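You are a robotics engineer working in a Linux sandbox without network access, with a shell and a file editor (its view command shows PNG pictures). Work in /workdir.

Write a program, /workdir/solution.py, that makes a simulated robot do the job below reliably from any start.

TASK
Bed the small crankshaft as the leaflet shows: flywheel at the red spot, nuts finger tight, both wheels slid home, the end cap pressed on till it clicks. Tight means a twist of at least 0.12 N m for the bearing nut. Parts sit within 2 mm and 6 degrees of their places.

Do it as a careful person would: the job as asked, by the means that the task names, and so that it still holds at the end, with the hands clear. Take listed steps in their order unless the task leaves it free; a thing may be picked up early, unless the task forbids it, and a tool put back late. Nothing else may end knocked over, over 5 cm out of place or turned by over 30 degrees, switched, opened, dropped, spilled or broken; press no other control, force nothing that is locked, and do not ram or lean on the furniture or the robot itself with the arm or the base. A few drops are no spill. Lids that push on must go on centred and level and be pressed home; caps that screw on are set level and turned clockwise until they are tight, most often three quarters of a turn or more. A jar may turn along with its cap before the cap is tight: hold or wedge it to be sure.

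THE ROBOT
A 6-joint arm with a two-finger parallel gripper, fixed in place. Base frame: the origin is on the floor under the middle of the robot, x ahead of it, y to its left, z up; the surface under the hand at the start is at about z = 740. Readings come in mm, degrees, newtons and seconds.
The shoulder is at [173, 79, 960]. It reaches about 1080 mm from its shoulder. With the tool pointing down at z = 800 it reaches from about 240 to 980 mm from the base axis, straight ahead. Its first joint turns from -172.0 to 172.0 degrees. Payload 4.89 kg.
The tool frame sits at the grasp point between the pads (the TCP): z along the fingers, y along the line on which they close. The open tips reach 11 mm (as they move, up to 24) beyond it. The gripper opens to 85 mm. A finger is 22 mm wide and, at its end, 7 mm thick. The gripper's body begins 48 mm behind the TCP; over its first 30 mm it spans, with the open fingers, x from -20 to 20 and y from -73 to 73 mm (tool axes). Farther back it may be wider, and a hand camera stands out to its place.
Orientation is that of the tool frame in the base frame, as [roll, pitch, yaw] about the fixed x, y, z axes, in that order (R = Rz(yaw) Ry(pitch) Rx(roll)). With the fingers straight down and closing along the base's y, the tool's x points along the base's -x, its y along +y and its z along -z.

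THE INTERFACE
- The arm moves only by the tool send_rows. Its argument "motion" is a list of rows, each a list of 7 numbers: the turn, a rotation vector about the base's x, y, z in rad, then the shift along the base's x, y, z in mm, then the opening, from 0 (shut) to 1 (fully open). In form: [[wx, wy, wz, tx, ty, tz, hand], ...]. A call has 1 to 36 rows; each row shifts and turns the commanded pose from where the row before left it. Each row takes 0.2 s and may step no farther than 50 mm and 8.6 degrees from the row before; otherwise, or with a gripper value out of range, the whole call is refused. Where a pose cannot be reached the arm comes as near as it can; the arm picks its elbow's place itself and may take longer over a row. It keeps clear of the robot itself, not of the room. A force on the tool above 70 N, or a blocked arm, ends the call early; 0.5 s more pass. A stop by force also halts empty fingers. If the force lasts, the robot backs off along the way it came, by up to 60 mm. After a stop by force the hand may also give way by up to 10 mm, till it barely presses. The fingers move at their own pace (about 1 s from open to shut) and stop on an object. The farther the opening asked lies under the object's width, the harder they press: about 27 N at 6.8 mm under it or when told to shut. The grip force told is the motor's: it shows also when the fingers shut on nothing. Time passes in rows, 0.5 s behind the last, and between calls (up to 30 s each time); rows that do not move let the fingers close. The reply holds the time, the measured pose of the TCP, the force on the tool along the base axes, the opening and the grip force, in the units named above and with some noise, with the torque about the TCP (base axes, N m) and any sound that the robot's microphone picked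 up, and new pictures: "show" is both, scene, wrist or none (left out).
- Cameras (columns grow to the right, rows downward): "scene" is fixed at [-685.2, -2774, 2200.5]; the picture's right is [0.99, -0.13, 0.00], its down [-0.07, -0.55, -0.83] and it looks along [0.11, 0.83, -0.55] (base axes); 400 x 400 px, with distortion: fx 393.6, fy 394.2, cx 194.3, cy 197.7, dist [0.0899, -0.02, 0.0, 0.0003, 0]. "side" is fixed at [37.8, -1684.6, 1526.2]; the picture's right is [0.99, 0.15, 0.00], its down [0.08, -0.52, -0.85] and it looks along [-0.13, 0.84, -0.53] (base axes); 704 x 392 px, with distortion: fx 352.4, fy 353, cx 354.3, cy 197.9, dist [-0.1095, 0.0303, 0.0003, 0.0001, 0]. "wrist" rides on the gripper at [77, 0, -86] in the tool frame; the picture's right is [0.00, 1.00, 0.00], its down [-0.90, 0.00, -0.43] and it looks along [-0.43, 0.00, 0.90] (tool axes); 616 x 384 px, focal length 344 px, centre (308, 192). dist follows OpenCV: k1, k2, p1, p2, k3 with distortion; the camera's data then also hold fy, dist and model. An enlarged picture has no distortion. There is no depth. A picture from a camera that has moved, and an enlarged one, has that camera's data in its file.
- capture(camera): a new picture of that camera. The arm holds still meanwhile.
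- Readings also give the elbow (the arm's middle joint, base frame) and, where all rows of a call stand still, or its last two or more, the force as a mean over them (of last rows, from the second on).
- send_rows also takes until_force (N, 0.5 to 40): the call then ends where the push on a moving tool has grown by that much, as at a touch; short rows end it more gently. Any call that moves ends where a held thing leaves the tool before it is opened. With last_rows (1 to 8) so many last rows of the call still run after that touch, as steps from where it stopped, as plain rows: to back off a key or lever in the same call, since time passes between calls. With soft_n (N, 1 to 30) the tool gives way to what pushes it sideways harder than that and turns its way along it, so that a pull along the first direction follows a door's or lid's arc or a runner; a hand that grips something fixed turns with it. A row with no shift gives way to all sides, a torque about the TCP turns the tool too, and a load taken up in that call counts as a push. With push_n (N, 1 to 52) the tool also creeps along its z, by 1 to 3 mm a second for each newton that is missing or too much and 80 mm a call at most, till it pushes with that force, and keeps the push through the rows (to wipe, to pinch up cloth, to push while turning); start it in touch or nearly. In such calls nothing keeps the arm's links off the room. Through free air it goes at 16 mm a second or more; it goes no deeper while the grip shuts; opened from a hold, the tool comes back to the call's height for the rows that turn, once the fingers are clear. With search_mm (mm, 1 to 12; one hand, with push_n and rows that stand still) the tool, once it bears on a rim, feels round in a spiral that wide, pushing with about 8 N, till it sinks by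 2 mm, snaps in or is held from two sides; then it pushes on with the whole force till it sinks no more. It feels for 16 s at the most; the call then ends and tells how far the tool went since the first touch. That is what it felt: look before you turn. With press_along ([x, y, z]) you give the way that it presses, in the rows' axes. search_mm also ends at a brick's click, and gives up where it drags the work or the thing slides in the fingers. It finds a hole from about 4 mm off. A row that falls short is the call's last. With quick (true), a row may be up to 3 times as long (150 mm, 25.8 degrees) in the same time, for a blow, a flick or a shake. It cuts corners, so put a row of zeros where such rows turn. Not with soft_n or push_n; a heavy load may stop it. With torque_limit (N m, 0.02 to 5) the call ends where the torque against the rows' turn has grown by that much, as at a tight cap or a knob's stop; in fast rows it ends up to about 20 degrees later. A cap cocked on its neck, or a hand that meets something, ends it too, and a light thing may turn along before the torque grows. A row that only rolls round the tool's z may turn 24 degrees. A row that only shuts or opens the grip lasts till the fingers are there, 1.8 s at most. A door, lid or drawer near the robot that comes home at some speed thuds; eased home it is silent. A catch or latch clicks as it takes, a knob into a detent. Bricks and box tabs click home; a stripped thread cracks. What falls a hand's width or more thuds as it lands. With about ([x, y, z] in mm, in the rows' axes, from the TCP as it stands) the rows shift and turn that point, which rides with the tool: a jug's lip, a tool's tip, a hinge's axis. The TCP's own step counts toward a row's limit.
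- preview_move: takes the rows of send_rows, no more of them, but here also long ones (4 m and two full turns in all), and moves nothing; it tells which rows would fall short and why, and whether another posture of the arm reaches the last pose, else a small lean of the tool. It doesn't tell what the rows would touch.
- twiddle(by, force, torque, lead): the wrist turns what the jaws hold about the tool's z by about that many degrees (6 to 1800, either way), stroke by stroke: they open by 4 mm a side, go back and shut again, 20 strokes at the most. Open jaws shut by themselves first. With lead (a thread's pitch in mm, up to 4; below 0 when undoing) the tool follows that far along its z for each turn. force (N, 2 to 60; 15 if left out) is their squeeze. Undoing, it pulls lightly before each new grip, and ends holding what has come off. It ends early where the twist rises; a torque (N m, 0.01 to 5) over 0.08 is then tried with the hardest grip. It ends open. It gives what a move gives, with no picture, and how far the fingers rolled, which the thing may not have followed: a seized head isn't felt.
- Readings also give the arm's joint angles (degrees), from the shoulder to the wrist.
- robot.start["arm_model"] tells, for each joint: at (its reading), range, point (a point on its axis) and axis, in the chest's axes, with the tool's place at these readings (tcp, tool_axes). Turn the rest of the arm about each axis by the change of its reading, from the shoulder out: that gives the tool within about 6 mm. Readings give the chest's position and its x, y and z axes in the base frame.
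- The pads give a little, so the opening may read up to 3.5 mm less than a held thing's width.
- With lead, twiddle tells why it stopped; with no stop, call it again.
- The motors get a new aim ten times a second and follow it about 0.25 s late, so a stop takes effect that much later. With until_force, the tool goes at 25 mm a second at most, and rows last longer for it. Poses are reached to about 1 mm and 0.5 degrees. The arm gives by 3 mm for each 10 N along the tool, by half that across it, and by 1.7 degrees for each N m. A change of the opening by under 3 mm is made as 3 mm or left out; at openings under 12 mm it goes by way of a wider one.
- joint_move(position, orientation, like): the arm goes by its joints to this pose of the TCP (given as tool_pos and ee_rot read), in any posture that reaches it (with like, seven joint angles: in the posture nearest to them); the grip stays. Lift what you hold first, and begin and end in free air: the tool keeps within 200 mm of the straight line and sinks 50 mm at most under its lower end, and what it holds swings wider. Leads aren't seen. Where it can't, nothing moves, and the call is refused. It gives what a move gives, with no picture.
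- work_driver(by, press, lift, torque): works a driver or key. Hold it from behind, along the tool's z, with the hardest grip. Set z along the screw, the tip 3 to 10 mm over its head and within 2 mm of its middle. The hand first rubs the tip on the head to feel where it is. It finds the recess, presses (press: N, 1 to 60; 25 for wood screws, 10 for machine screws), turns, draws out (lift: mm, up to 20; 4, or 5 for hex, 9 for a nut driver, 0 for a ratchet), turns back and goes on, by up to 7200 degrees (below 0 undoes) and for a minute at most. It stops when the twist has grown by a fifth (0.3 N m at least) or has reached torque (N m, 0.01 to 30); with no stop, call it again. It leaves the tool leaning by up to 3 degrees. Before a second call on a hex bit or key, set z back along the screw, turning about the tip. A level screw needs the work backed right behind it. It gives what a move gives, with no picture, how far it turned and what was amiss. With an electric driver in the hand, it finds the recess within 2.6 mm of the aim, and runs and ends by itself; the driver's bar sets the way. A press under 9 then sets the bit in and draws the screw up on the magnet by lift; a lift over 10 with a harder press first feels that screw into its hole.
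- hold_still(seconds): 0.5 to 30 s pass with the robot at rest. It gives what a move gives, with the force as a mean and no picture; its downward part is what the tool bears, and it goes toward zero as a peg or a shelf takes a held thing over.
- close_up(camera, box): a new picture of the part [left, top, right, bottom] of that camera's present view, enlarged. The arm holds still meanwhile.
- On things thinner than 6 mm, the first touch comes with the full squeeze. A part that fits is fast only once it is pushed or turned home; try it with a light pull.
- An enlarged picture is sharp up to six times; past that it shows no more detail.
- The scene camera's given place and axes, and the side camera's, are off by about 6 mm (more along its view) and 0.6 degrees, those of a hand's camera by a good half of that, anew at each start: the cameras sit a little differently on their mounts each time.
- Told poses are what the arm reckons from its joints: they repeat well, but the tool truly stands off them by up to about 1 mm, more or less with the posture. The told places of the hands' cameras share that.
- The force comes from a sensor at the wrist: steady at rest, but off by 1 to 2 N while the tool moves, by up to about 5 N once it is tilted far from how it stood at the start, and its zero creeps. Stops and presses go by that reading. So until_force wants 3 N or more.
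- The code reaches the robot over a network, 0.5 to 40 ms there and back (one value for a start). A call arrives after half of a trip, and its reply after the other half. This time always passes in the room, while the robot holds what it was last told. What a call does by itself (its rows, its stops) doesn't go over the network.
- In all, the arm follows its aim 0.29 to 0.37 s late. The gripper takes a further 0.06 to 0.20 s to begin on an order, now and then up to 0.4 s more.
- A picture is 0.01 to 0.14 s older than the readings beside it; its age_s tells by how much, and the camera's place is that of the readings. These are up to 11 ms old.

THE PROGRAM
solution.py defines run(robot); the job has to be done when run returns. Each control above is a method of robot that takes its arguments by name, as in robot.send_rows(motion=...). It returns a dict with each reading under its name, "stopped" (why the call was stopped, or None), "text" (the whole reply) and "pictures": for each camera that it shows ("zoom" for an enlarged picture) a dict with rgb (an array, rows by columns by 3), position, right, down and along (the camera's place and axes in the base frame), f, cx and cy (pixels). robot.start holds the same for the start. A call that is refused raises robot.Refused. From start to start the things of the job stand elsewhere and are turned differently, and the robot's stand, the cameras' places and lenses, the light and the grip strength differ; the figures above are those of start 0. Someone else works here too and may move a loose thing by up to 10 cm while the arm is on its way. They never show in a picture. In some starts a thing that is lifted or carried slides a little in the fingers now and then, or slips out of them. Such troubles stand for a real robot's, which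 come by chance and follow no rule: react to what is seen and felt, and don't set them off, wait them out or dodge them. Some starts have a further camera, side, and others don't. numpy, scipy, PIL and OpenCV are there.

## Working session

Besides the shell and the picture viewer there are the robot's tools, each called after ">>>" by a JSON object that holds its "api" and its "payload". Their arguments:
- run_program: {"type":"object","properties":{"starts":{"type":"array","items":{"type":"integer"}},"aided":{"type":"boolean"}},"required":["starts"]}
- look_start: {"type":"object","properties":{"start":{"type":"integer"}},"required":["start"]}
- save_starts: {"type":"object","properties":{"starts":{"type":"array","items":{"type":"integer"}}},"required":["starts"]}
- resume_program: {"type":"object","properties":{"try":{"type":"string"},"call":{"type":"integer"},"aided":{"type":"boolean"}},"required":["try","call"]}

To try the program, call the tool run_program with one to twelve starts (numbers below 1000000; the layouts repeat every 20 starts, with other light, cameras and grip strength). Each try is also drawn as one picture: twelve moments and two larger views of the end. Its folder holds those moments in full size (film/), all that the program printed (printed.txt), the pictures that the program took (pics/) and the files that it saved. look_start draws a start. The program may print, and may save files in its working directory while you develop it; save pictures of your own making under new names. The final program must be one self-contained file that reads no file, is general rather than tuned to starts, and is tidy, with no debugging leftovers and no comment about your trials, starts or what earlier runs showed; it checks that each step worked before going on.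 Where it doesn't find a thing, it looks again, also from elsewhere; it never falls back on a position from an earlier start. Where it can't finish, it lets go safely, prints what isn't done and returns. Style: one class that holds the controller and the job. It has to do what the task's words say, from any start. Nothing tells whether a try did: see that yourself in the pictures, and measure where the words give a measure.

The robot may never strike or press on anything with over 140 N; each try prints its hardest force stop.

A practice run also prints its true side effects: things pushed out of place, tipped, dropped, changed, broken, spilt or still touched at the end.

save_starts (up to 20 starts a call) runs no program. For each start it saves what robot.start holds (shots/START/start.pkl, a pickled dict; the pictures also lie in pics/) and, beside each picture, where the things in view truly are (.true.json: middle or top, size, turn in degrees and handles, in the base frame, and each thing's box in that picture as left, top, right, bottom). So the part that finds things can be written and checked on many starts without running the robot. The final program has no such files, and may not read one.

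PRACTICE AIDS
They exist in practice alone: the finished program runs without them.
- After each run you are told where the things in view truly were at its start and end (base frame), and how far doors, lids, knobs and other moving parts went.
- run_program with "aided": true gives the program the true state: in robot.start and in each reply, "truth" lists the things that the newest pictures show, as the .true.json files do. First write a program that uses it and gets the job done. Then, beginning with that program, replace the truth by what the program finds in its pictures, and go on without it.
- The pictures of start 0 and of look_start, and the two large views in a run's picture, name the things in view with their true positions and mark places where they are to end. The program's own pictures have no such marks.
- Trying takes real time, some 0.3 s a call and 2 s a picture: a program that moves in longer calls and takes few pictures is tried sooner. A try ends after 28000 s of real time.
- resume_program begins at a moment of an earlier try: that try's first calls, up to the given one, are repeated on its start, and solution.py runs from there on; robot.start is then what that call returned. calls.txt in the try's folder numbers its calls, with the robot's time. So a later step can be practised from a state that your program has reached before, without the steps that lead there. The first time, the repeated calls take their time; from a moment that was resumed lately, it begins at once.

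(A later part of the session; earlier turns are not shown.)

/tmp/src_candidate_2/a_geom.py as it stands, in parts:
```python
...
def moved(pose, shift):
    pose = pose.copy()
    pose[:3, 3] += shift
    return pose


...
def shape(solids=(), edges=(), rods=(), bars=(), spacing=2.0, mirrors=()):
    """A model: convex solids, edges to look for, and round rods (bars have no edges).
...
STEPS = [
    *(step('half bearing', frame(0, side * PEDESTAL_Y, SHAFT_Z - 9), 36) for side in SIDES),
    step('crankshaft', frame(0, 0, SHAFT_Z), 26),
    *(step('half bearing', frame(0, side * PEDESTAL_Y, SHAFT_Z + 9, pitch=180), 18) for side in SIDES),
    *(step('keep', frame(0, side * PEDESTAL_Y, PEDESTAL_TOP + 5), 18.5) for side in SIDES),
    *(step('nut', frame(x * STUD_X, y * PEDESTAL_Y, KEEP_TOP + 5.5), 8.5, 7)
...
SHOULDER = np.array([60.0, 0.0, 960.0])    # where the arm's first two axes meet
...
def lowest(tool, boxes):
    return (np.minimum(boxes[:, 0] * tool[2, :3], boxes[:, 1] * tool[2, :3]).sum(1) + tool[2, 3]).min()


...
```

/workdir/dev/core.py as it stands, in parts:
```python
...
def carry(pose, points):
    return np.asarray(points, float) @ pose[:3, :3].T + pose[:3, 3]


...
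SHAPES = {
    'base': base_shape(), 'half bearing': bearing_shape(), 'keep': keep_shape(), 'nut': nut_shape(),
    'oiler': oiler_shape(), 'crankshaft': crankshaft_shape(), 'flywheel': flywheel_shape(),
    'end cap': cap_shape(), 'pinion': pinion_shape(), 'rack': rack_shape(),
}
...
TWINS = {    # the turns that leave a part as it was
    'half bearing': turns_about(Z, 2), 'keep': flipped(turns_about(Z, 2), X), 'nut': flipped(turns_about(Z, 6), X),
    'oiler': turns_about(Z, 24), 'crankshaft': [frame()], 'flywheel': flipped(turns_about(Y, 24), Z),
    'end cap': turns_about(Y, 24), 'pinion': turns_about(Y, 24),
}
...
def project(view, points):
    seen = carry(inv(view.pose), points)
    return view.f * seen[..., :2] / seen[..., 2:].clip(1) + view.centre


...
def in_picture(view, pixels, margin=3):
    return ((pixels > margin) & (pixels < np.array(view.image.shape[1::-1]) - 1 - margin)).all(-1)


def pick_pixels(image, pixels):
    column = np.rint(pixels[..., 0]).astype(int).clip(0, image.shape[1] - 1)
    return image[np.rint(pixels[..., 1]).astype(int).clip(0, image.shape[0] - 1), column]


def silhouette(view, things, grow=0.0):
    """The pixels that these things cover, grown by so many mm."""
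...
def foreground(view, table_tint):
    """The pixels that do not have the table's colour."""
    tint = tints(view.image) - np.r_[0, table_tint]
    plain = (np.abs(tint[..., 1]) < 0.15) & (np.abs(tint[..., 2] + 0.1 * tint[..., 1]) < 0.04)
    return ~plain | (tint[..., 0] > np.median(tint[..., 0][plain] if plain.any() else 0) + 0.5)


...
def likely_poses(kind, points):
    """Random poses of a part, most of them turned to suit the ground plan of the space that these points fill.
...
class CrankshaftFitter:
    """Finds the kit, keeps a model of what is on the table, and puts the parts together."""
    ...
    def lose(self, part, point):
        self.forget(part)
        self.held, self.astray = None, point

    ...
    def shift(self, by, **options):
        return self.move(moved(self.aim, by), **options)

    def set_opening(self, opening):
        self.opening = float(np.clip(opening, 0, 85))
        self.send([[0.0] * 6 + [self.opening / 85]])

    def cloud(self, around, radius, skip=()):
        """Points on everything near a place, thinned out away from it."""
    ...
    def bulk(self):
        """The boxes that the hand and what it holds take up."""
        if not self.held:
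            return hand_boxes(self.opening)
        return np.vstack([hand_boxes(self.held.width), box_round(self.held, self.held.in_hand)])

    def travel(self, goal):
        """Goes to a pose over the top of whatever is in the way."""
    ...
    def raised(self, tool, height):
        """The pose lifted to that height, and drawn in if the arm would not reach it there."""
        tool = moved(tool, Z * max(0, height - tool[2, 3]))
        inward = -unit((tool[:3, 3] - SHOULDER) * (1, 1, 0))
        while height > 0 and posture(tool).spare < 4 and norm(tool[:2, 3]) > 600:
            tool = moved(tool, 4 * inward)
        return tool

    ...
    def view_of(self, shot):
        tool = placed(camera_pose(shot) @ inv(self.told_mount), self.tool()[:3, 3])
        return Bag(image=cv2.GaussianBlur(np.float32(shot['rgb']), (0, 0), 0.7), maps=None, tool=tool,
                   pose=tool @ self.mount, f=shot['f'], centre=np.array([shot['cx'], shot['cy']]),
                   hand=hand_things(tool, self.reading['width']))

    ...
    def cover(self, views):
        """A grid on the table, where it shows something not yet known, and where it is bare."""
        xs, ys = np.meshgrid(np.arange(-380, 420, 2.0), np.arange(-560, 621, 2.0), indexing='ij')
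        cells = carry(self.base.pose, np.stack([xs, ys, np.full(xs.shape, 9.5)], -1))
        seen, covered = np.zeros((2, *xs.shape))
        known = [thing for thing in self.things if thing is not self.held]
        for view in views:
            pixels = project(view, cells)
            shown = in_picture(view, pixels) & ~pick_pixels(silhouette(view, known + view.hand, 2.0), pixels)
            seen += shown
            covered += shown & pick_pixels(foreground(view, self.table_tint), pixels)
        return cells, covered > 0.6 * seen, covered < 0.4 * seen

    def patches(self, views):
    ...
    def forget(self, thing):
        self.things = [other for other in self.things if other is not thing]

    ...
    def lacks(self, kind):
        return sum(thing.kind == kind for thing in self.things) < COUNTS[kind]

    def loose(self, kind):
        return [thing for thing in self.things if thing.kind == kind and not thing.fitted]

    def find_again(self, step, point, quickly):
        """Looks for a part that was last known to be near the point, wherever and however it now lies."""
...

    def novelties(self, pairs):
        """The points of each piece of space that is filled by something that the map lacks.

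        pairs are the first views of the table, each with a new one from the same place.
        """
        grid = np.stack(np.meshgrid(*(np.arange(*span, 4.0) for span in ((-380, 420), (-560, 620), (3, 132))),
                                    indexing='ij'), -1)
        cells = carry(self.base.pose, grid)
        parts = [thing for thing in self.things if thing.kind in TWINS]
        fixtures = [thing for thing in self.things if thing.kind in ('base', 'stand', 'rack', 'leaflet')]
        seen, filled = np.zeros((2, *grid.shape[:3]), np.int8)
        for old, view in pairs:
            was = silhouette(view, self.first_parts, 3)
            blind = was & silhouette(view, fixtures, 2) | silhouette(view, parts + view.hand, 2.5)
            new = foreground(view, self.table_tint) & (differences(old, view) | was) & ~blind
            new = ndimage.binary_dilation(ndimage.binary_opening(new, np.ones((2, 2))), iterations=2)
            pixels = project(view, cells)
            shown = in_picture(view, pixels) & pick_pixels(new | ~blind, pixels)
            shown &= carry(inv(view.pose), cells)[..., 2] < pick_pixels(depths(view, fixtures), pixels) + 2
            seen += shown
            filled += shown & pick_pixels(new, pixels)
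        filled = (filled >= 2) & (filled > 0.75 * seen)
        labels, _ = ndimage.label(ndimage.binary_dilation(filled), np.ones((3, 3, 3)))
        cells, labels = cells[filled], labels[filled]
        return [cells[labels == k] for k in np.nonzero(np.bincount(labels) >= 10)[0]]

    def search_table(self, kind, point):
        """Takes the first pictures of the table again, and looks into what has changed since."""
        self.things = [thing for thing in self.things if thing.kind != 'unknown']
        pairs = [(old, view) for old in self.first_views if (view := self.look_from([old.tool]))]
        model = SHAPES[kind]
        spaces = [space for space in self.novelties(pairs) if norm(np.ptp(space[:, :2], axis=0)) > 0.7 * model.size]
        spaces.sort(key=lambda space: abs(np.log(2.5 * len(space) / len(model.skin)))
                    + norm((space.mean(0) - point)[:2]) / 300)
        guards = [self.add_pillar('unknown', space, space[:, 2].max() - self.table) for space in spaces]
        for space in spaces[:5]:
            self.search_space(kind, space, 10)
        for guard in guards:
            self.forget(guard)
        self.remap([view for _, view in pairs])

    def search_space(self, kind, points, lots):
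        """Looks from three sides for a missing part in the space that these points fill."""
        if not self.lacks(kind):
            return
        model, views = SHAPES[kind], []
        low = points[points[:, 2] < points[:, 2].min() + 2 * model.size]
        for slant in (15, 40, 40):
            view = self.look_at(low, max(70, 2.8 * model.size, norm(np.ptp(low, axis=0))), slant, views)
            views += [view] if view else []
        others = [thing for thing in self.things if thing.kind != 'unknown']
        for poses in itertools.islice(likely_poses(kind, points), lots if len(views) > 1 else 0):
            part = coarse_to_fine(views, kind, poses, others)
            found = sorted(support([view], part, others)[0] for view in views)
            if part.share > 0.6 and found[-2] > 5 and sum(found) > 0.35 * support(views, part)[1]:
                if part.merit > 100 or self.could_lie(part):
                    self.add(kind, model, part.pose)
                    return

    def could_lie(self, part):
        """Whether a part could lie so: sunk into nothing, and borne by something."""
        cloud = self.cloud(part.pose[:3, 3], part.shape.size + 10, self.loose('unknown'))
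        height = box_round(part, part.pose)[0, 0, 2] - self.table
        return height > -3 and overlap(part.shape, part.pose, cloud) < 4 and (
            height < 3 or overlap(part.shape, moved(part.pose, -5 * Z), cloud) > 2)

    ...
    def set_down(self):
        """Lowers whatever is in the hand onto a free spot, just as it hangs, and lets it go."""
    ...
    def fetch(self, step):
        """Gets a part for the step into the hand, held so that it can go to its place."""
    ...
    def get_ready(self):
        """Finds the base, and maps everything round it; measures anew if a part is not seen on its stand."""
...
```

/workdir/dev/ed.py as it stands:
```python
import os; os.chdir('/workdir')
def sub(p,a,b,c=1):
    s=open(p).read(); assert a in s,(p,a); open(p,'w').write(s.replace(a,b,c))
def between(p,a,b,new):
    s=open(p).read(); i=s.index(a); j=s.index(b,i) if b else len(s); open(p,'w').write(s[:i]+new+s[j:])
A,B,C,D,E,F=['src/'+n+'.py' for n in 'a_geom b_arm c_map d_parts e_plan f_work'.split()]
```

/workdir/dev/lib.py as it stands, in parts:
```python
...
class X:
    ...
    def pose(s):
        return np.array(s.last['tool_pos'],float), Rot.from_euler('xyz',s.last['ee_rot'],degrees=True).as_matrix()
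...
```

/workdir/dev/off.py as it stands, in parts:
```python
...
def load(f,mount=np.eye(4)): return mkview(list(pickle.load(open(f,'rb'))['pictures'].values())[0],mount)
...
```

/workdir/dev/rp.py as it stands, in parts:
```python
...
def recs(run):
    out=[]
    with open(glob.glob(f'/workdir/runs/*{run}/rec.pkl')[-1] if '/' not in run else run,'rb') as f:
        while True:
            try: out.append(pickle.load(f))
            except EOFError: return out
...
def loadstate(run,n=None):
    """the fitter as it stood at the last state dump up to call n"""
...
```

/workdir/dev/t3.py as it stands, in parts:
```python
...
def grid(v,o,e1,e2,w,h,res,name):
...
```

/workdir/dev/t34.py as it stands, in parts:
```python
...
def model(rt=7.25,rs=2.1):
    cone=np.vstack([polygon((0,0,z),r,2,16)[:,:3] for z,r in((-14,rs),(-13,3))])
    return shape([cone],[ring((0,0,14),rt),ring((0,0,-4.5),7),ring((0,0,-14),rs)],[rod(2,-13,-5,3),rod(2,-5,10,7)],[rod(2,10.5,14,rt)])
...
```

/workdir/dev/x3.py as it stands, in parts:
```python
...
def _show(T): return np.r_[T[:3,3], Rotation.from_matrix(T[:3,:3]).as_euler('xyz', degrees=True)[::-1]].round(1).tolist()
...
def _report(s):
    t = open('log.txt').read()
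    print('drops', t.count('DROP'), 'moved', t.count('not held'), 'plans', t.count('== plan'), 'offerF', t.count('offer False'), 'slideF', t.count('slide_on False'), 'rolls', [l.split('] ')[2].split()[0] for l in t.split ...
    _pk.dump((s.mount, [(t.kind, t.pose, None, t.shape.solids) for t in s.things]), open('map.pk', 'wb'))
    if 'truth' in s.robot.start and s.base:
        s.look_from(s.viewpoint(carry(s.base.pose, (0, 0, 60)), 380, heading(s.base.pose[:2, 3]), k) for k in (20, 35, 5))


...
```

View /workdir/dev/a.png

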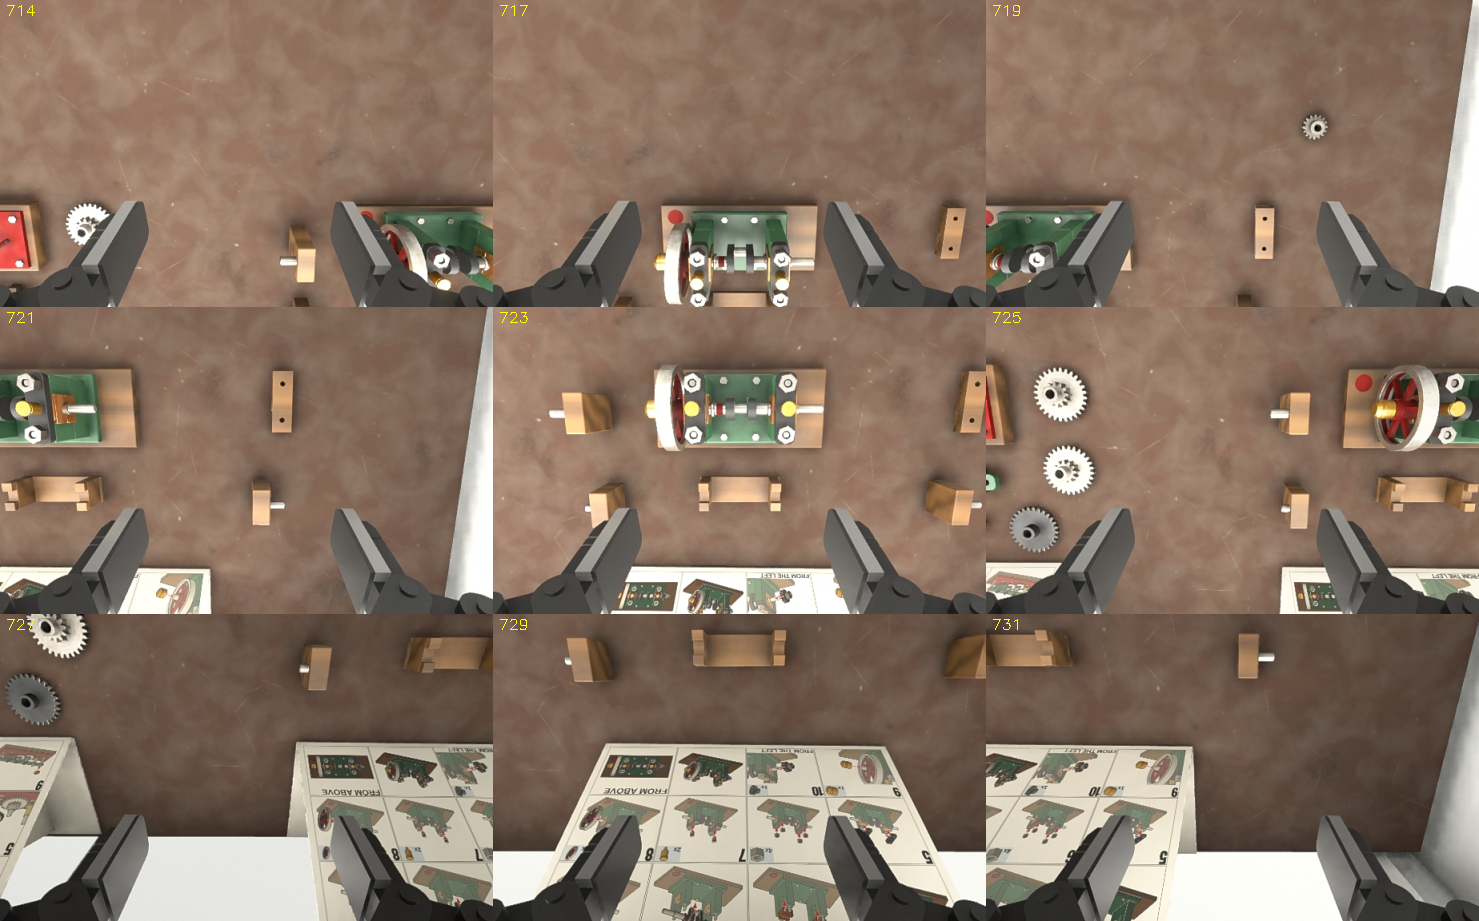

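```bash
cd /workdir/dev; cat > t70.py <<'EOF'
from rp import *
for run in ('043_start317','039_start172'):
    s=loadstate(run); V=pickle.load(open(glob.glob(f'/workdir/runs/*{run}/first.pk')[0],'rb'))
    xs,ys=np.meshgrid(np.arange(-380,420,40.),np.arange(-560,621,20.),indexing='ij'); cells=carry(s.base.pose,np.stack([xs,ys,xs*0+10],-1))
    n=sum((in_picture(v,project(v,cells))&~pick_pixels(silhouette(v,v.hand,2.5),project(v,cells))).astype(int) for v in V)
    free=carry(inv(s.base.pose),np.array(s.free_spots))
    print(run,'free spots x',free[:,0].min().round(),free[:,0].max().round(),'y',free[:,1].min().round(),free[:,1].max().round())
    for x,row in zip(xs[:,0],n): print('%5d'%x,''.join(map(str,row)))
EOF
python t70.py; cat x36.py | tail -50
```

```text
043_start317 free spots x -284.0 340.0 y -488.0 520.0
 -380 000000000000000000000000000000000000000000000000000000000000
 -340 111111111111222222222222223333322222222222222111111111111110
 -300 111111111111222222222222223333322222222222222111111111111110
 -260 111111111111222222222222223333332222222222222211111111111111
 -220 111111111112222222222222233333332222222222222211111111111111
 -180 111111111112222222222222233333332222222222222211111111111111
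 -140 111111111112222222222222233333333222222222222221111111111111
 -100 222222222233444444444444556666655444444444444332222222222221
  -60 222221112233444444443343456666665433433444444432222112222222
  -20 222111112234444443333333455566654333333333444432221111112222
   20 211111112334444333333334455554554433333333334433221111111122
   60 111111122223333333333443344444443334433333333322222111111111
  100 222222333344555555556666667777766566665555555443333322222221
  140 222222122233444444443444556666655444444444444332222222222221
  180 222111112234444443333333455666654333333334444432221111122222
  220 221111112334444433333334455556554433333333344433221111111222
  260 111111122223333333333443444444444334433333333322222111111111
  300 111111122233333333333444444444444334443333333332222211111111
  340 111111111122222222222223333333333322222222222221111111111111
  380 111000011122222221111122222333322212111112222221111000011111
039_start172 free spots x -284.0 340.0 y -488.0 520.0
 -380 000000000000000000000000000000000000000000000000000000000000
 -340 111111111111222222222222223333322222222222222111111111111110
 -300 111111111111222222222222223333322222222222222111111111111110
 -260 111111111112222222222222233333332222222222222211111111111111
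 -220 111111111112222222222222233333332222222222222211111111111111
 -180 111111111112222222222222233333332222222222222211111111111111
 -140 111111111112222222222222233333332222222222222211111111111111
 -100 222222222233444444444444556666655444444444444332222222222221
  -60 222111122233444443333333456666644333333344444332211111222221
  -20 211111112234444333333233455555554332333333334432211111111122
   20 111111122223333333333433344444443334333333333322221111111111
   60 111111111112222222222222233333332222222222222211111111111111
  100 222222222233344444444444555666655444444444444332222222222221
  140 222111122233444443333333456666654333333444444332211112222221
  180 221111122234444433333333455666555332333334444432211111122222
  220 111111122233333333333333444444444433333333333332211111111111
  260 111111111122222222222222333333333332222222222222111111111111
  300 111111111222222222222223333333333333222222222222211111111111
  340 111111112222222222222233333333333333322222222222211111111111
  380 111001122222222111112332223332222233221112222222220000011111
        elif name == 'play_of_keep': _L(s, name, (B[:3,:3] @ r).round(2))
        elif name == 'offer': _L(s, name, r is not None and _show(B @ r))
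        else: _L(s, name, r, str(s.reading['stopped'] or '')[:40], s.heard[-12:], _show(B @ s.tool())[:3])
        return r
    setattr(CrankshaftFitter, name, g)
for _n in 'base_in calibrate find_upright play_of_keep install find_again plan still_there take see_held base_in_view offer slide_on tighten push_home press_cap inspect put_aside set_down map_parts search_space search_table novelties lose'.split():
    if hasattr(CrankshaftFitter, _n): _wrap(_n)


def _report(s):
    t = open('log.txt').read()
    print('drops', t.count('DROP'), 'moved', t.count('not held'), 'plans', t.count('== plan'), 'offerF', t.count('offer False'), 'slideF', t.count('slide_on False'))
    _pk.dump((s.mount, [(t.kind, t.pose, None, t.shape.solids) for t in s.things]), open('map.pk', 'wb'))
    if 'truth' in s.robot.start and s.base:
        s.look_from(s.viewpoint(carry(s.base.pose, (0, 0, 60)), 380, heading(s.base.pose[:2, 3]), k) for k in (20, 35, 5))


def run(robot):
    s = CrankshaftFitter(robot)
    try: s.work()
    finally: _report(s)


# ---- dev: drop parts on purpose during the real job
_KINDS = {'flywheel': .8, 'end cap': .8, 'pinion': .8, 'crankshaft': .6, 'keep': .25, 'oiler': .3, 'nut': .15, 'half bearing': .15}
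def run(robot):
    s = CrankshaftFitter(robot); rng = np.random.default_rng(int(robot.start['pictures']['wrist']['rgb'].sum()))
    send, take, install = s.send, CrankshaftFitter.take, CrankshaftFitter.install; left = [None]; due = [False]
    def dsend(rows, **o):
        if s.held and left[0] is not None and not o:
            k = left[0]; left[0] -= len(rows)
            if k < len(rows):
                w = min(85, s.held.width + 14) / 85; left[0] = None; k = max(k, 0)
                rows = rows[:k] + [r[:6] + [w] for r in rows[k:k + 3]] + [[0.0] * 6 + [w]] * 3
                send(rows, **o); send([[0.0] * 6 + [0.0]]); return 'dropped'
        elif s.held: left[0] = None
        return send(rows, **o)
    def dtake(s, grip, anyhow):
        if due[0]: left[0] = int(rng.integers(2, 15)); due[0] = False
        return take(s, grip, anyhow)
    def dinstall(s, step):
        due[0] = rng.random() < _KINDS[step.kind]; left[0] = None
        try: install(s, step)
        except RuntimeError as e:
            print('FAIL', robot._n, e); _L(s, 'FAIL', e)
            if step.kind in ('crankshaft', 'half bearing', 'keep'): raise
            s.set_down()
    s.send = dsend; CrankshaftFitter.take = dtake; CrankshaftFitter.install = dinstall
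    try: s.work()
    finally: _report(s)
```

```bash
cd /workdir/dev; sed -n '/^def silhouette/,/^def /p' ../src/a_geom.py
cat > /tmp/e2.py <<'EOF'
exec(open('ed.py').read())
sub(D, '''        pairs are the first views of the table, each with a new one from the same place.
''', '''        pairs are the first views of the table, each with a new one from the same place. Two of them
        have to agree, but where only one covers the table, what it shows is taken to lie low.
''')
sub(D, '''        seen, filled = np.zeros((2, *grid.shape[:3]), np.int8)
        for old, view in pairs:
            was = silhouette(view, self.first_parts, 3)
            blind = was & silhouette(view, fixtures, 2) | silhouette(view, parts + view.hand, 2.5)
''', '''        covering, seen, filled = np.zeros((3, *grid.shape[:3]), np.int8)
        for old, view in pairs:
            was, hand = silhouette(view, self.first_parts, 3), silhouette(view, view.hand, 2.5)
            blind = was & silhouette(view, fixtures, 2) | silhouette(view, parts, 2.5) | hand
''')
sub(D, '''            seen += shown
            filled += shown & pick_pixels(new, pixels)
        filled = (filled >= 2) & (filled > 0.75 * seen)
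''', '''            covering += in_picture(view, pixels) & ~pick_pixels(hand, pixels)
            seen += shown
            filled += shown & pick_pixels(new, pixels)
        filled = (filled > 0.75 * seen) & ((filled >= 2) | (covering < 2) & (grid[..., 2] < 20))
''')
EOF
cp -r ../src /tmp/src_candidate_3; python /tmp/e2.py; cd /workdir
cat dev/x3.py > dev/x71.py; cat >> dev/x71.py <<'EOF'


def run(robot):
    s = CrankshaftFitter(robot); rng = np.random.default_rng(int(robot.start['pictures']['wrist']['rgb'].sum()))
    s.get_ready()
    try:
        for kind in ('pinion', 'end cap', 'flywheel', 'crankshaft'):
            step = next(e for e in STEPS if e.kind == kind)
            s.fetch(step)
            tree = KDTree(s.cloud(s.base.pose[:3, 3], 900)[:, :2])
            def n(p): return sum(in_picture(v, project(v, p[None]))[0] and not pick_pixels(silhouette(v, v.hand, 2.5), project(v, p[None]))[0] for v in s.first_views)
            spots = [p for p in s.free_spots if tree.query(p[:2])[0] > (95 if kind != 'crankshaft' else 120) and 330 < norm((p - SHOULDER)[:2]) < 700 and -240 < carry(inv(s.base.pose), p)[0] and abs(carry(inv(s.base.pose), p)[1]) < 450 and n(p) == 1]
            if not spots: print(kind, 'no spot'); s.set_down(); continue
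            spot = spots[rng.integers(len(spots))]
            tool = moved(s.aim, spot - carry(s.aim, s.held.in_hand[:3, 3])); tool = moved(tool, Z * (s.table + 25 - lowest(tool, s.bulk())))
            s.travel(s.raised(s.aim, s.table + 150)); s.travel(tool)
            if s.held:
                part = s.held; s.held = None; s.set_opening(85); s.lose(part, s.base.pose[:3, 3]); s.shift(60 * Z)
            n0 = robot._n; s.astray = None
            s.find_again(step, s.base.pose[:3, 3], True)
            print(kind, carry(inv(s.base.pose), spot).round(), [_show(inv(s.base.pose) @ p.pose)[:3] for p in s.loose(kind)], 'calls', robot._n - n0)
    finally: _report(s)
EOF
bash dev/build.sh dev/x71.py
```

```text
def silhouette(view, things, grow=0.0):
    """The pixels that these things cover, grown by so many mm."""
    mask = np.zeros(view.image.shape[:2], np.uint8)
    for thing in things:
        for solid in thing.shape.solids:
            corners = carry(thing.pose, solid)
            depth = carry(inv(view.pose), corners)[:, 2]
            if depth.max() > 20 and depth.min() > 2:
                hull = cv2.convexHull(np.rint(project(view, corners).clip(-2e4, 2e4)).astype(np.int32))
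                cv2.fillConvexPoly(mask, hull, 1)
                cv2.polylines(mask, [hull], True, 1, int(np.clip(2 * grow * view.f / depth.mean(), 1, 60)))
    return mask > 0


def tints(image):
```

>>> {"api": "run_program", "payload": {"starts": [324,141,142,153]}}

```text
start 324: the program ran to its end; ended at 376 s after 206 calls; force stops 0; side effects: none; picture: runs/045_start324/film.png
truly, at the start (base frame, mm): 
truly, at the end (base frame, mm): 
pinion [-68. 448.  -0.] [[-72.7, 421.0, 11.5]] calls 27
end cap [-164. -440.   -0.] [[-149.1, -437.1, 11.6]] calls 28
flywheel [-212.  400.   -0.] [[-211.2, 399.1, 50.7]] calls 26
crankshaft no spot
drops 0 moved 4 plans 4 offerF 0 slideF 0 rolls []

start 141: the program ran to its end; ended at 436 s after 205 calls; force stops 0; side effects: none; picture: runs/045_start141/film.png
truly, at the start (base frame, mm): small crankshaft middle [780.0, -143.0, 774.0], turned 180.0 degrees; half bearing middle [850.0, 232.0, 749.0], turned -126.0 degrees; half bearing middle [698.0, 44.0, 749.0], turned -99.0 degrees; bearing keep middle [844.0, 26.0, 745.0], turned 65.0 degrees; wick oiler middle [726.0, -90.0, 754.0], turned -21.0 degrees; half bearing middle [791.0, 252.0, 749.0], turned -85.0 degrees; half bearing middle [559.0, 148.0, 749.0], turned -72.0 degrees; bearing keep middle [873.0, 129.0, 745.0], turned -28.0 degrees; flywheel middle [665.0, -364.0, 801.0], turned 90.0 degrees; road pinion middle [790.0, 185.0, 784.0], turned -90.0 degrees; bearing nut middle [752.0, 71.0, 745.0], turned 150.0 degrees; bearing nut middle [758.0, -319.0, 745.0], turned -62.0 degrees; end cap middle [795.0, -352.0, 784.0], turned 90.0 degrees; double gear middle [640.0, -665.0, 755.0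], turned -90.0 degrees
truly, at the end (base frame, mm): small crankshaft middle [418.0, -294.0, 753.0], turned 178.0 degrees; half bearing middle [850.0, 232.0, 749.0], turned -126.0 degrees; half bearing middle [698.0, 44.0, 749.0], turned -99.0 degrees; bearing keep middle [844.0, 26.0, 745.0], turned 65.0 degrees; wick oiler middle [726.0, -90.0, 754.0], turned -21.0 degrees; half bearing middle [791.0, 252.0, 749.0], turned -85.0 degrees; half bearing middle [559.0, 148.0, 749.0], turned -72.0 degrees; bearing keep middle [873.0, 129.0, 745.0], turned -28.0 degrees; flywheel middle [451.0, 290.0, 790.0], turned 180.0 degrees; road pinion middle [706.0, 373.0, 755.0], turned -90.0 degrees; bearing nut middle [830.0, -88.0, 745.0], turned 86.0 degrees; bearing nut middle [853.0, -151.0, 745.0], turned 52.0 degrees; bearing nut middle [758.0, -319.0, 745.0], turned -62.0 degrees; end cap middle [475.0, -507.0, 751.0], turned 179.0 degrees
The pinion slipped out of the fingers and has to be found again.
pinion [-188.  376.   -0.] [[44.9, 512.6, 15.4]] calls 25
end cap [-188. -368.   -0.] [[-185.9, -367.3, 10.9]] calls 26
flywheel [-212.  424.   -0.] [] calls 39
crankshaft no spot
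drops 1 moved 3 plans 4 offerF 0 slideF 0 rolls []

start 142: the program ran to its end; ended at 353 s after 188 calls; force stops 1, the hardest at 93 N; side effects: none; picture: runs/045_start142/film.png
truly, at the start (base frame, mm): 
truly, at the end (base frame, mm): 
pinion [-188. -368.   -0.] [[-186.5, -387.8, 12.1]] calls 27
end cap [-212.  376.   -0.] [[-204.7, 376.1, 11.5]] calls 29
flywheel no spot
crankshaft no spot
drops 0 moved 4 plans 4 offerF 0 slideF 0 rolls []

start 153: the program ran to its end; ended at 272 s after 156 calls; force stops 0; side effects: crank flywheel on the floor; picture: runs/045_start153/film.png
truly, at the start (base frame, mm): small crankshaft middle [730.0, -293.0, 774.0], turned 180.0 degrees; half bearing middle [495.0, -370.0, 749.0], turned -89.0 degrees; half bearing middle [575.0, -79.0, 749.0], turned -123.0 degrees; bearing keep middle [430.0, -274.0, 745.0], turned 152.0 degrees; half bearing middle [670.0, -107.0, 749.0], turned 109.0 degrees; half bearing middle [734.0, -48.0, 749.0], turned -61.0 degrees; bearing keep middle [756.0, 104.0, 745.0], turned 0.0 degrees; flywheel middle [615.0, -514.0, 801.0], turned 90.0 degrees; road pinion middle [740.0, 35.0, 784.0], turned -90.0 degrees; bearing nut middle [806.0, -233.0, 745.0], turned -116.0 degrees; bearing nut middle [815.0, -288.0, 745.0], turned -146.0 degrees; bearing nut middle [777.0, -459.0, 745.0], turned -135.0 degrees; end cap middle [745.0, -502.0, 784.0], turned 90.0 degrees
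truly, at the end (base frame, mm): small crankshaft middle [367.0, -566.0, 753.0], turned -180.0 degrees; half bearing middle [495.0, -370.0, 749.0], turned -89.0 degrees; half bearing middle [575.0, -79.0, 749.0], turned -123.0 degrees; bearing keep middle [430.0, -274.0, 745.0], turned 152.0 degrees; half bearing middle [670.0, -107.0, 749.0], turned 109.0 degrees; half bearing middle [734.0, -48.0, 749.0], turned -61.0 degrees; bearing keep middle [756.0, 104.0, 745.0], turned 0.0 degrees; flywheel middle [-1479.0, -642.0, 50.0], turned 180.0 degrees; road pinion middle [421.0, 112.0, 752.0], turned -90.0 degrees; bearing nut middle [806.0, -233.0, 745.0], turned -116.0 degrees; bearing nut middle [815.0, -288.0, 745.0], turned -146.0 degrees; bearing nut middle [777.0, -459.0, 745.0], turned -135.0 degrees; end cap middle [342.0, -393.0, 751.0], turned 0.0 degrees; double gear middle [590.0, -815.0, 755.0], turned -90.0 degrees; double gear middle [700.0, -815.0, 755.0], turned -90.0 degrees
pinion [-188.  424.   -0.] [[-189.0, 402.2, 11.7]] calls 27
end cap no spot
flywheel no spot
crankshaft no spot
drops 0 moved 4 plans 4 offerF 0 slideF 0 rolls []
```

```bash
cd /workdir; cat src/[a-z]_*.py > solution.py; for r in 141 142 153; do echo == $r; tail -n +9 runs/045_start$r/log.txt | grep -v "SH \|map_parts" | tail -24 | cut -c1-200; done; cd dev; cat calls.py; python - <<'EOF'
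from rp import *
for i,(n,kw,r) in enumerate(recs('045_start142')):
    if r.get('stopped'): print(i,n,str(r['stopped'])[:150],r['tool_pos'],r['ft_force'],{k:v for k,v in kw.items() if k!='motion'})
EOF
```

```text
== 141
[103] still_there True [-0.6, 0.3, -0.4, 0.4, -0.0, 0.1]
[107] take None   [134.1, -251.0, 60.2]
[110] !! lose end cap [ 0. -0.  0.] not held
[131] novelties [([-186.0, -367.0, 11.0], 252)]
[137] search_space [('end ', [-185.9, -367.3, 10.9, 178.7, 0.0, -179.2])]
[137] search_table [('end ', [-185.9, -367.3, 10.9, 178.7, 0.0, -179.2])]
[137] search_space []
[137] search_space []
[137] find_again None   [-180.2, -371.1, 117.8]
[137] == plan flywheel ([4.9, -224.7, 61.5, -0.1, -0.0, -0.0], 'cost 0.2', 'in_hand', [0.0, -0.0, 54.0, -180.0, -0.0, -180.0], 28)  
[141] still_there True [-0.1, 0.1, 0.1, 0.0, 0.0, -0.0]
[146] take None   [5.0, -261.2, 115.7]
[151] !! lose flywheel [ 0. -0.  0.] not held
[171] novelties [([-209.0, 454.0, 11.0], 1956), ([7.0, -234.0, 63.0], 10)]
[178] search_space []
[178] search_table [('unkn', [-209.4, 454.4, -0.0, 0.0, -0.0, -0.0])]
[185] search_space []
[191] search_space []
[191] find_again None   [-5.2, -85.9, 181.3]
[191] == plan crankshaft ([119.9, -0.4, 44.1, 0.1, -0.0, -0.0], 'cost 0.3', 'in_hand', [0.0, -0.0, 14.4, 90.0, 0.0, -180.0], 40)  
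[195] still_there True [0.4, 1.0, -0.4, -0.1, 0.0, 0.0]
[199] take None   [120.3, 1.2, 92.9]
[205] !! lose crankshaft [-260. -152.   -0.] not held
[205] set_down None   [-260.5, -151.1, 96.5]
== 142
[104] find_again None   [-174.5, -394.9, 118.7]
[104] == plan end cap ([135.3, -213.1, 44.0, 0.1, -0.0, 0.0], 'cost 1.2', 'in_hand', [-3.0, -0.0, 16.8, -90.0, 0.0, -180.0], 34)  
[111] still_there True [-0.8, 0.9, -0.3, -0.2, -0.0, 0.1]
[115] take None   [134.7, -251.3, 60.4]
[120] !! lose end cap [0. 0. 0.] not held
[141] novelties [([-205.0, 378.0, 11.0], 267)]
[150] search_space [('end ', [-204.7, 376.1, 11.5, 177.3, -16.9, -178.7])]
[150] search_table [('end ', [-204.7, 376.1, 11.5, 177.3, -16.9, -178.7])]
[150] search_space []
[150] search_space []
[150] find_again None   [-198.6, 389.7, 118.9]
[150] == plan flywheel ([4.9, -224.7, 61.6, 0.1, -0.0, 0.0], 'cost 0.2', 'in_hand', [0.0, -0.0, 54.0, -180.0, -0.0, -180.0], 28)  
[154] still_there True [-0.2, 0.2, 0.1, -0.2, 0.0, -0.1]
[161] take None   [5.2, -260.7, 115.2]
[167] !! lose flywheel [-236. -200.   -0.] not held
[167] set_down None   [-234.7, -200.5, 148.9]
[168] search_space []
[168] search_space []
[168] find_again None   [-234.7, -200.5, 148.9]
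[168] == plan crankshaft ([120.5, -0.0, 43.5, -0.1, -0.0, 0.0], 'cost 0.3', 'in_hand', [0.0, 0.0, 14.4, 90.0, 0.0, 180.0], 40)  
[173] still_there True [0.3, 0.2, 0.0, 0.0, 0.0, -0.0]
[177] take None   [121.1, 0.4, 92.8]
[188] !! lose crankshaft [268. 424.   0.] not held
[188] set_down None   [267.5, 424.2, 79.8]
== 153
[107] search_space []
[107] search_space []
[107] find_again None   [-230.1, 333.3, 145.8]
[107] == plan end cap ([135.2, -212.9, 44.3, 0.0, -0.0, -0.0], 'cost 1.3', 'in_hand', [-3.0, -0.0, 16.8, -90.0, 0.0, -180.0], 34)  
[112] still_there True [-0.4, 0.4, -0.4, -0.4, -0.0, 0.1]
[116] take None   [133.8, -251.0, 60.1]
[122] !! lose end cap [-260. -104.   -0.] not held
[122] set_down None   [-260.4, -105.9, 73.1]
[123] search_space []
[123] search_space []
[123] find_again None   [-260.4, -106.0, 73.1]
[123] == plan flywheel ([4.7, -224.8, 61.7, 0.1, -0.0, -0.0], 'cost 0.3', 'in_hand', [0.0, 0.0, 54.0, 180.0, -0.0, 180.0], 28)  
[126] still_there True [0.1, 0.3, 0.0, -0.5, 0.0, -0.1]
[131] take None   [5.3, -260.4, 116.0]
[140] !! lose flywheel [-260. -104.   -0.] not held
[140] set_down None  thud [-261.0, -102.5, 158.6]
[141] search_space []
[141] search_space []
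[141] find_again None  thud [-261.0, -102.5, 158.6]
[141] == plan crankshaft ([120.3, -0.3, 43.9, -0.0, -0.0, -0.0], 'cost 0.3', 'in_hand', [0.0, 0.0, 14.4, 90.0, 0.0, -180.0], 40)  
[145] still_there True [0.6, 0.5, -0.1, 0.0, -0.0, 0.0]
[150] take None  thud [121.5, 0.2, 93.6]
[156] !! lose crankshaft [-260. -272.   -0.] not held
[156] set_down None  thud [-258.8, -272.1, 92.3]
from rp import *
R=recs(sys.argv[1])
for i in range(int(sys.argv[2]),int(sys.argv[3])+1):
    n,kw,r=R[i]
    m=np.array(kw['motion']) if 'motion' in kw else None
    print(i,n,'' if m is None else f"{len(m)}r sum{m[:,3:6].sum(0).round(1)} turn{np.degrees(m[:,:3].sum(0)).round()} h{m[-1,6]*85:.0f}",{k:v for k,v in kw.items() if k not in('motion','camera')} or '',*(r.get(k) for k in('tool_pos','ft_force','width','gripper_force','heard','stopped') if r.get(k) is not None))
165 send_rows stopped in row 8: the force on the tool changed by as much as was asked; the commanded pose now lies on the row's line, as far along as the tool got [542.4, -10.6, 843.8] [0.0, -0.2, -3.0] {'until_force': 5}
180 send_rows stopped in row 5: the force on the tool passed its limit at 93 N (the readings are from after the stop); the commanded pose is now the measured one [542.6, -12.8, 862.9] [-1.5, 2.1, 2.1] {}
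```

```bash
cd /workdir; echo "set_down with a part in hand, real-job logs:"; grep -B1 "set_down" runs/0[23]*/log.txt runs/04[23]*/log.txt | grep "lose" | cut -c1-110; ls runs/*/first.pk | wc -l
cd dev; python calls.py 045_start153 131 141 | cut -c1-230
cat > t71.py <<'EOF'
from rp import *
import rp,re
from multiprocessing import Pool
def cases():
    out=[]
    for p in sorted(glob.glob('/workdir/runs/*/first.pk')):
        d=os.path.dirname(p); L=open(d+'/log.txt').read().splitlines(); nov=None; kind=None
        for l in L:
            m=re.match(r"\[(\d+)\] (\S+)",l); n=int(m[1])
            if m[2]=='novelties': nov=n
            if m[2]=='search_space' and nov and '[(' in l:
                k,pose=eval(l.split('search_space ')[1])[0]; out.append((os.path.basename(d),nov,n,k,pose)); nov=None
            if m[2]=='search_table': nov=None
    return out
if __name__=='__main__':
    C=cases(); print(len(C),Counter(c[3] for c in C))
EOF
python t71.py
```

```text
set_down with a part in hand, real-job logs:
runs/023_start81/log.txt-[393] !! lose nut [-188. -104.   -0.] not held
runs/023_start96/log.txt-[98] !! lose half bearing [-118. -259.  168.] DROP
runs/023_start96/log.txt-[119] !! lose half bearing [-165.  292.   77.] DROP
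runs/028_start128/log.txt-[409] !! lose nut [-188. -176.   -0.] not held
runs/028_start131/log.txt-[336] !! lose nut [-164. -296.    0.] not held
runs/029_start145/log.txt-[120] !! lose half bearing [-129. -165.   85.] DROP
runs/031_start148/log.txt-[501] !! lose oiler [-147. -132.  175.] DROP
runs/032_start152/log.txt-[515] !! lose end cap [-120. -157.  142.] DROP
runs/032_start158/log.txt-[433] !! lose nut [-164. -248.   -0.] not held
runs/032_start161/log.txt-[532] !! lose nut [-188. -104.   -0.] not held
runs/033_start160/log.txt-[46] !! lose oiler [ 40. 125. 155.] DROP
93
131 send_rows 4r sum[  0.1 -36.   -0. ] turn[-0. -0. -0.] h0  [615.8, -550.6, 855.7] [0.2, 0.6, -0.1] 15.7 27.3
132 send_rows 3r sum[  0.   0. 100.] turn[-0. -0. -0.] h0  [616.0, -550.1, 954.8] [-0.2, 0.0, -3.3] 15.7 28.2
133 send_rows 8r sum[-264.7  156.4    0. ] turn[-0. -0.  0.] h0  [351.0, -393.5, 954.4] [0.1, 0.4, -3.3] 15.7 28.0
134 send_rows 5r sum[  0.    0.  -99.8] turn[0. 0. 0.] h0  [351.5, -394.7, 864.5] [0.1, 2.5, 20.8] 15.7 28.2
135 send_rows 3r sum[-0.8  0.5 -8.8] turn[0. 0. 0.] h0  [351.4, -394.7, 857.3] [0.6, 2.1, 25.6] 15.7 27.6
136 send_rows 3r sum[-0.4  0.3 -0.8] turn[0. 0. 0.] h0  [350.8, -394.3, 857.1] [0.9, 2.3, 25.1] 15.7 27.3
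137 send_rows 3r sum[-0.   0.  -0.5] turn[0. 0. 0.] h0  [350.8, -394.4, 857.0] [-0.1, 2.7, 27.9] 15.7 27.5
138 send_rows 12r sum[  0.   0. -25.] turn[0. 0. 0.] h0 {'until_force': 5} [350.2, -393.8, 852.3] [-0.7, 0.3, -3.1] 15.7 27.4 stopped in row 4: the force on the tool changed by as much as was asked; the commanded pose now lies on 
139 send_rows 1r sum[0. 0. 0.] turn[0. 0. 0.] h24  [349.4, -393.1, 853.4] [0.0, 0.4, 0.7] 24.0 0.1
140 send_rows 4r sum[ 0.1 -0.  45. ] turn[-0. -0.  0.] h24  [349.5, -392.8, 898.3] [0.4, -0.1, -0.2] 24.0 0.0 thud
141 send_rows 1r sum[0. 0. 0.] turn[0. 0. 0.] h85  [349.5, -392.8, 898.3] [0.4, 0.0, -0.1] 85.1 0.0
171 Counter({'pini': 30, 'nut': 30, 'flyw': 27, 'end ': 26, 'cran': 21, 'keep': 18, 'oile': 12, 'half': 7})
```

```bash
cd /workdir/dev; cp -r ../src /tmp/src_candidate_4
cat > /tmp/e3.py <<'EOF'
exec(open('ed.py').read())
sub(D, '''        pairs are the first views of the table, each with a new one from the same place. Two of them
        have to agree, but where only one covers the table, what it shows is taken to lie low.
''', '''        pairs are the first views of the table, each with a new one from the same place. Two of them
        have to agree; but where only one covers the table, all that it shows below that height counts.
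''')
sub(D, 'def novelties(self, pairs):', 'def novelties(self, pairs, height):')
sub(D, '(covering < 2) & (grid[..., 2] < 20))', '(covering[..., :1] < 2) & (grid[..., 2] < height))')
sub(D, '''        spaces = [space for space in self.novelties(pairs) if norm(np.ptp(space[:, :2], axis=0)) > 0.7 * model.size]
''', '''        spaces = [space for space in self.novelties(pairs, 2 * model.size)
                  if norm(np.ptp(space[:, :2], axis=0)) > 0.7 * model.size]
''')
sub(D, '''        others = [thing for thing in self.things if thing.kind != 'unknown']
        for poses in itertools.islice(likely_poses(kind, points), lots if len(views) > 1 else 0):
''', '''        others = [thing for thing in self.things if thing.kind != 'unknown']
        for poses in itertools.islice(likely_poses(kind, self.pared(points, views)), lots if len(views) > 1 else 0):
''')
sub(D, '''    def could_lie(self, part):
''', '''    def pared(self, points, views):
        """The points without those through which one of the pictures shows the bare table."""
        free = np.zeros(len(points), bool)
        for view in views:
            pixels, scale = project(view, points), view.f / norm(points.mean(0) - view.pose[:3, 3])
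            bare = ndimage.distance_transform_edt(~foreground(view, self.table_tint)) > 4 * scale
            free |= in_picture(view, pixels) & pick_pixels(bare, pixels)
        return points[~free] if (~free).sum() >= 10 else points

    def could_lie(self, part):
''')
EOF
python /tmp/e3.py; cd /workdir/dev
cat > t72.py <<'EOF'
from t71 import *
def one(c):
    try: return one_(c)
    except Exception as e: return f'{c[:4]} ERR {e!r}'[:150]
def one_(c):
    run,n0,n1,k,pose=c; kind=next(x for x in TWINS if x.startswith(k))
    s=loadstate(run,n0); R=s.f.R; first=pickle.load(open(f'/workdir/runs/{run}/first.pk','rb'))
    def V(i):
        s.reading=next(r for n,_,r in R[i::-1] if n in('send_rows','start')); return s.view_of(list(dec(R[i][2])['pictures'].values())[0])
    caps=[V(i) for i in [i for i in range(n0+1) if R[i][0]=='capture'][-9:]]
    pairs=[(o,v) for o in first for v in caps if norm((o.tool-v.tool)[:3,3])<8]
    near=[V(i) for i in [i for i in range(n1+1) if R[i][0]=='close_up'][-3:]]
    s.things=[t for t in s.things if t.kind!='unknown']; s.held=None
    while not s.lacks(kind): s.forget(min(s.loose(kind),key=lambda t:norm(carry(inv(s.base.pose),t.pose[:3,3])-pose[:3])))
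    true=carry(s.base.pose,pose[:3]); out=f'{run} {n1} {kind} {np.round(pose[:3]).tolist()}'; model=SHAPES[kind]; things=list(s.things)
    for new in (0,1):
        s.things=list(things)
        sp=[x for x in s.novelties(pairs,2*model.size if new else 0) if norm(np.ptp(x[:,:2],axis=0))>.7*model.size]
        sp.sort(key=lambda x:abs(np.log(2.5*len(x)/len(model.skin))))
        d=[norm(x-true,axis=1).min() for x in sp]
        if not d or min(d)>model.size+10: out+=f' | n{len(sp)} nospace'; continue
        j=int(np.argmin(d)); it=iter(near); s.look_at=lambda *a: next(it)
        s.pared=(lambda p,v:CrankshaftFitter.pared(s,p,v)) if new else (lambda p,v:p)
        t=time.time(); s.search_space(kind,sp[j],10); got=s.things[len(things):]
        out+=f" | n{len(sp)} rank{j} pts{len(sp[j])}>{len(s.pared(sp[j],near))} {'off%.1f'%norm(got[0].pose[:3,3]-true) if got else 'MISS'} {time.time()-t:.0f}s"
    return out
if __name__=='__main__':
    C=[('045_start141',171,178,'flyw',[-209,430,50,0,0,0])]+cases()[::-1]
    with Pool(2) as p:
        for o in p.imap(one,C): print(o,flush=True)
EOF
(OMP_NUM_THREADS=1 OPENBLAS_NUM_THREADS=1 python t72.py > /tmp/t72.txt 2>&1 &) ; sleep 420; cat /tmp/t72.txt | cut -c1-170
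```

```text
('045_start141', 171, 178, 'flyw') ERR FileNotFoundError(2, 'No such file or directory')
043_start317 773 pinion [130.0, 324.0, 45.0] | n6 rank0 pts299>299 off0.0 16s | n6 rank0 pts299>214 off0.0 16s
043_start317 693 end cap [128.0, -268.0, 12.0] | n7 rank0 pts296>296 off0.1 9s | n7 rank0 pts296>264 off0.1 8s
043_start317 660 end cap [135.0, -212.0, 44.0] | n6 rank1 pts115>115 off0.1 44s | n6 rank1 pts115>95 off0.1 31s
043_start317 578 flywheel [5.0, -225.0, 62.0] | n4 rank2 pts1014>1014 off0.0 10s | n4 rank2 pts1014>973 off0.0 10s
043_start147 665 nut [138.0, 316.0, 42.0] | n6 rank0 pts90>90 off0.1 12s | n6 rank0 pts90>69 off12.6 6s
043_start147 636 nut [138.0, 314.0, 39.0] | n6 rank0 pts80>80 off0.0 26s | n6 rank0 pts80>63 off0.0 24s
043_start147 567 nut [135.0, 317.0, 52.0] | n5 rank0 pts58>58 off0.1 25s | n5 rank0 pts58>51 off0.1 22s
043_start147 509 nut [133.0, 317.0, 53.0] | n5 rank0 pts61>61 off0.0 29s | n5 rank0 pts61>52 off1.6 23s
043_start147 483 nut [147.0, 313.0, 29.0] | n6 rank0 pts89>89 off0.0 35s | n6 rank0 pts89>75 off0.0 37s
039_start184 529 end cap [111.0, -262.0, 11.0] | n6 rank0 pts295>295 off0.0 8s | n6 rank0 pts295>273 off0.0 8s
039_start184 137 half bearing [79.0, 316.0, 9.0] | n1 rank0 pts810>810 off0.1 19s | n1 rank0 pts810>612 off0.0 18s
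032_start162 769 pinion [43.0, 157.0, 12.0] | n5 rank0 pts527>527 off0.0 9s | n5 rank0 pts527>440 off0.1 9s
032_start162 702 end cap [-5.0, -157.0, 10.0] | n6 rank0 pts307>307 off0.0 9s | n6 rank0 pts307>279 off0.0 8s
032_start162 630 flywheel [14.0, -136.0, 50.0] | n3 rank0 pts4285>4285 off0.1 13s | n3 rank0 pts4285>3165 off0.1 12s
032_start162 592 flywheel [0.0, -132.0, 50.0] | n3 rank0 pts4009>4009 off0.0 13s | n3 rank0 pts4009>3109 off0.0 11s
```

```bash
while pgrep -f t72.py >/dev/null; do sleep 10; done; wc -l /tmp/t72.txt
```

```text
Still running in the background as job /tmp/bash_jobs.1000/41445d877ffa (pid 16469).
```

```bash
wc -l /tmp/t72.txt; pgrep -af t72.py | cut -c1-120; grep -c "off" /tmp/t72.txt; grep "MISS\|ERR\|nospace" /tmp/t72.txt | cut -c1-170
```

```text
56 /tmp/t72.txt
55
('045_start141', 171, 178, 'flyw') ERR FileNotFoundError(2, 'No such file or directory')
```

```bash
sleep 570; wc -l /tmp/t72.txt
```

```text
116 /tmp/t72.txt
```

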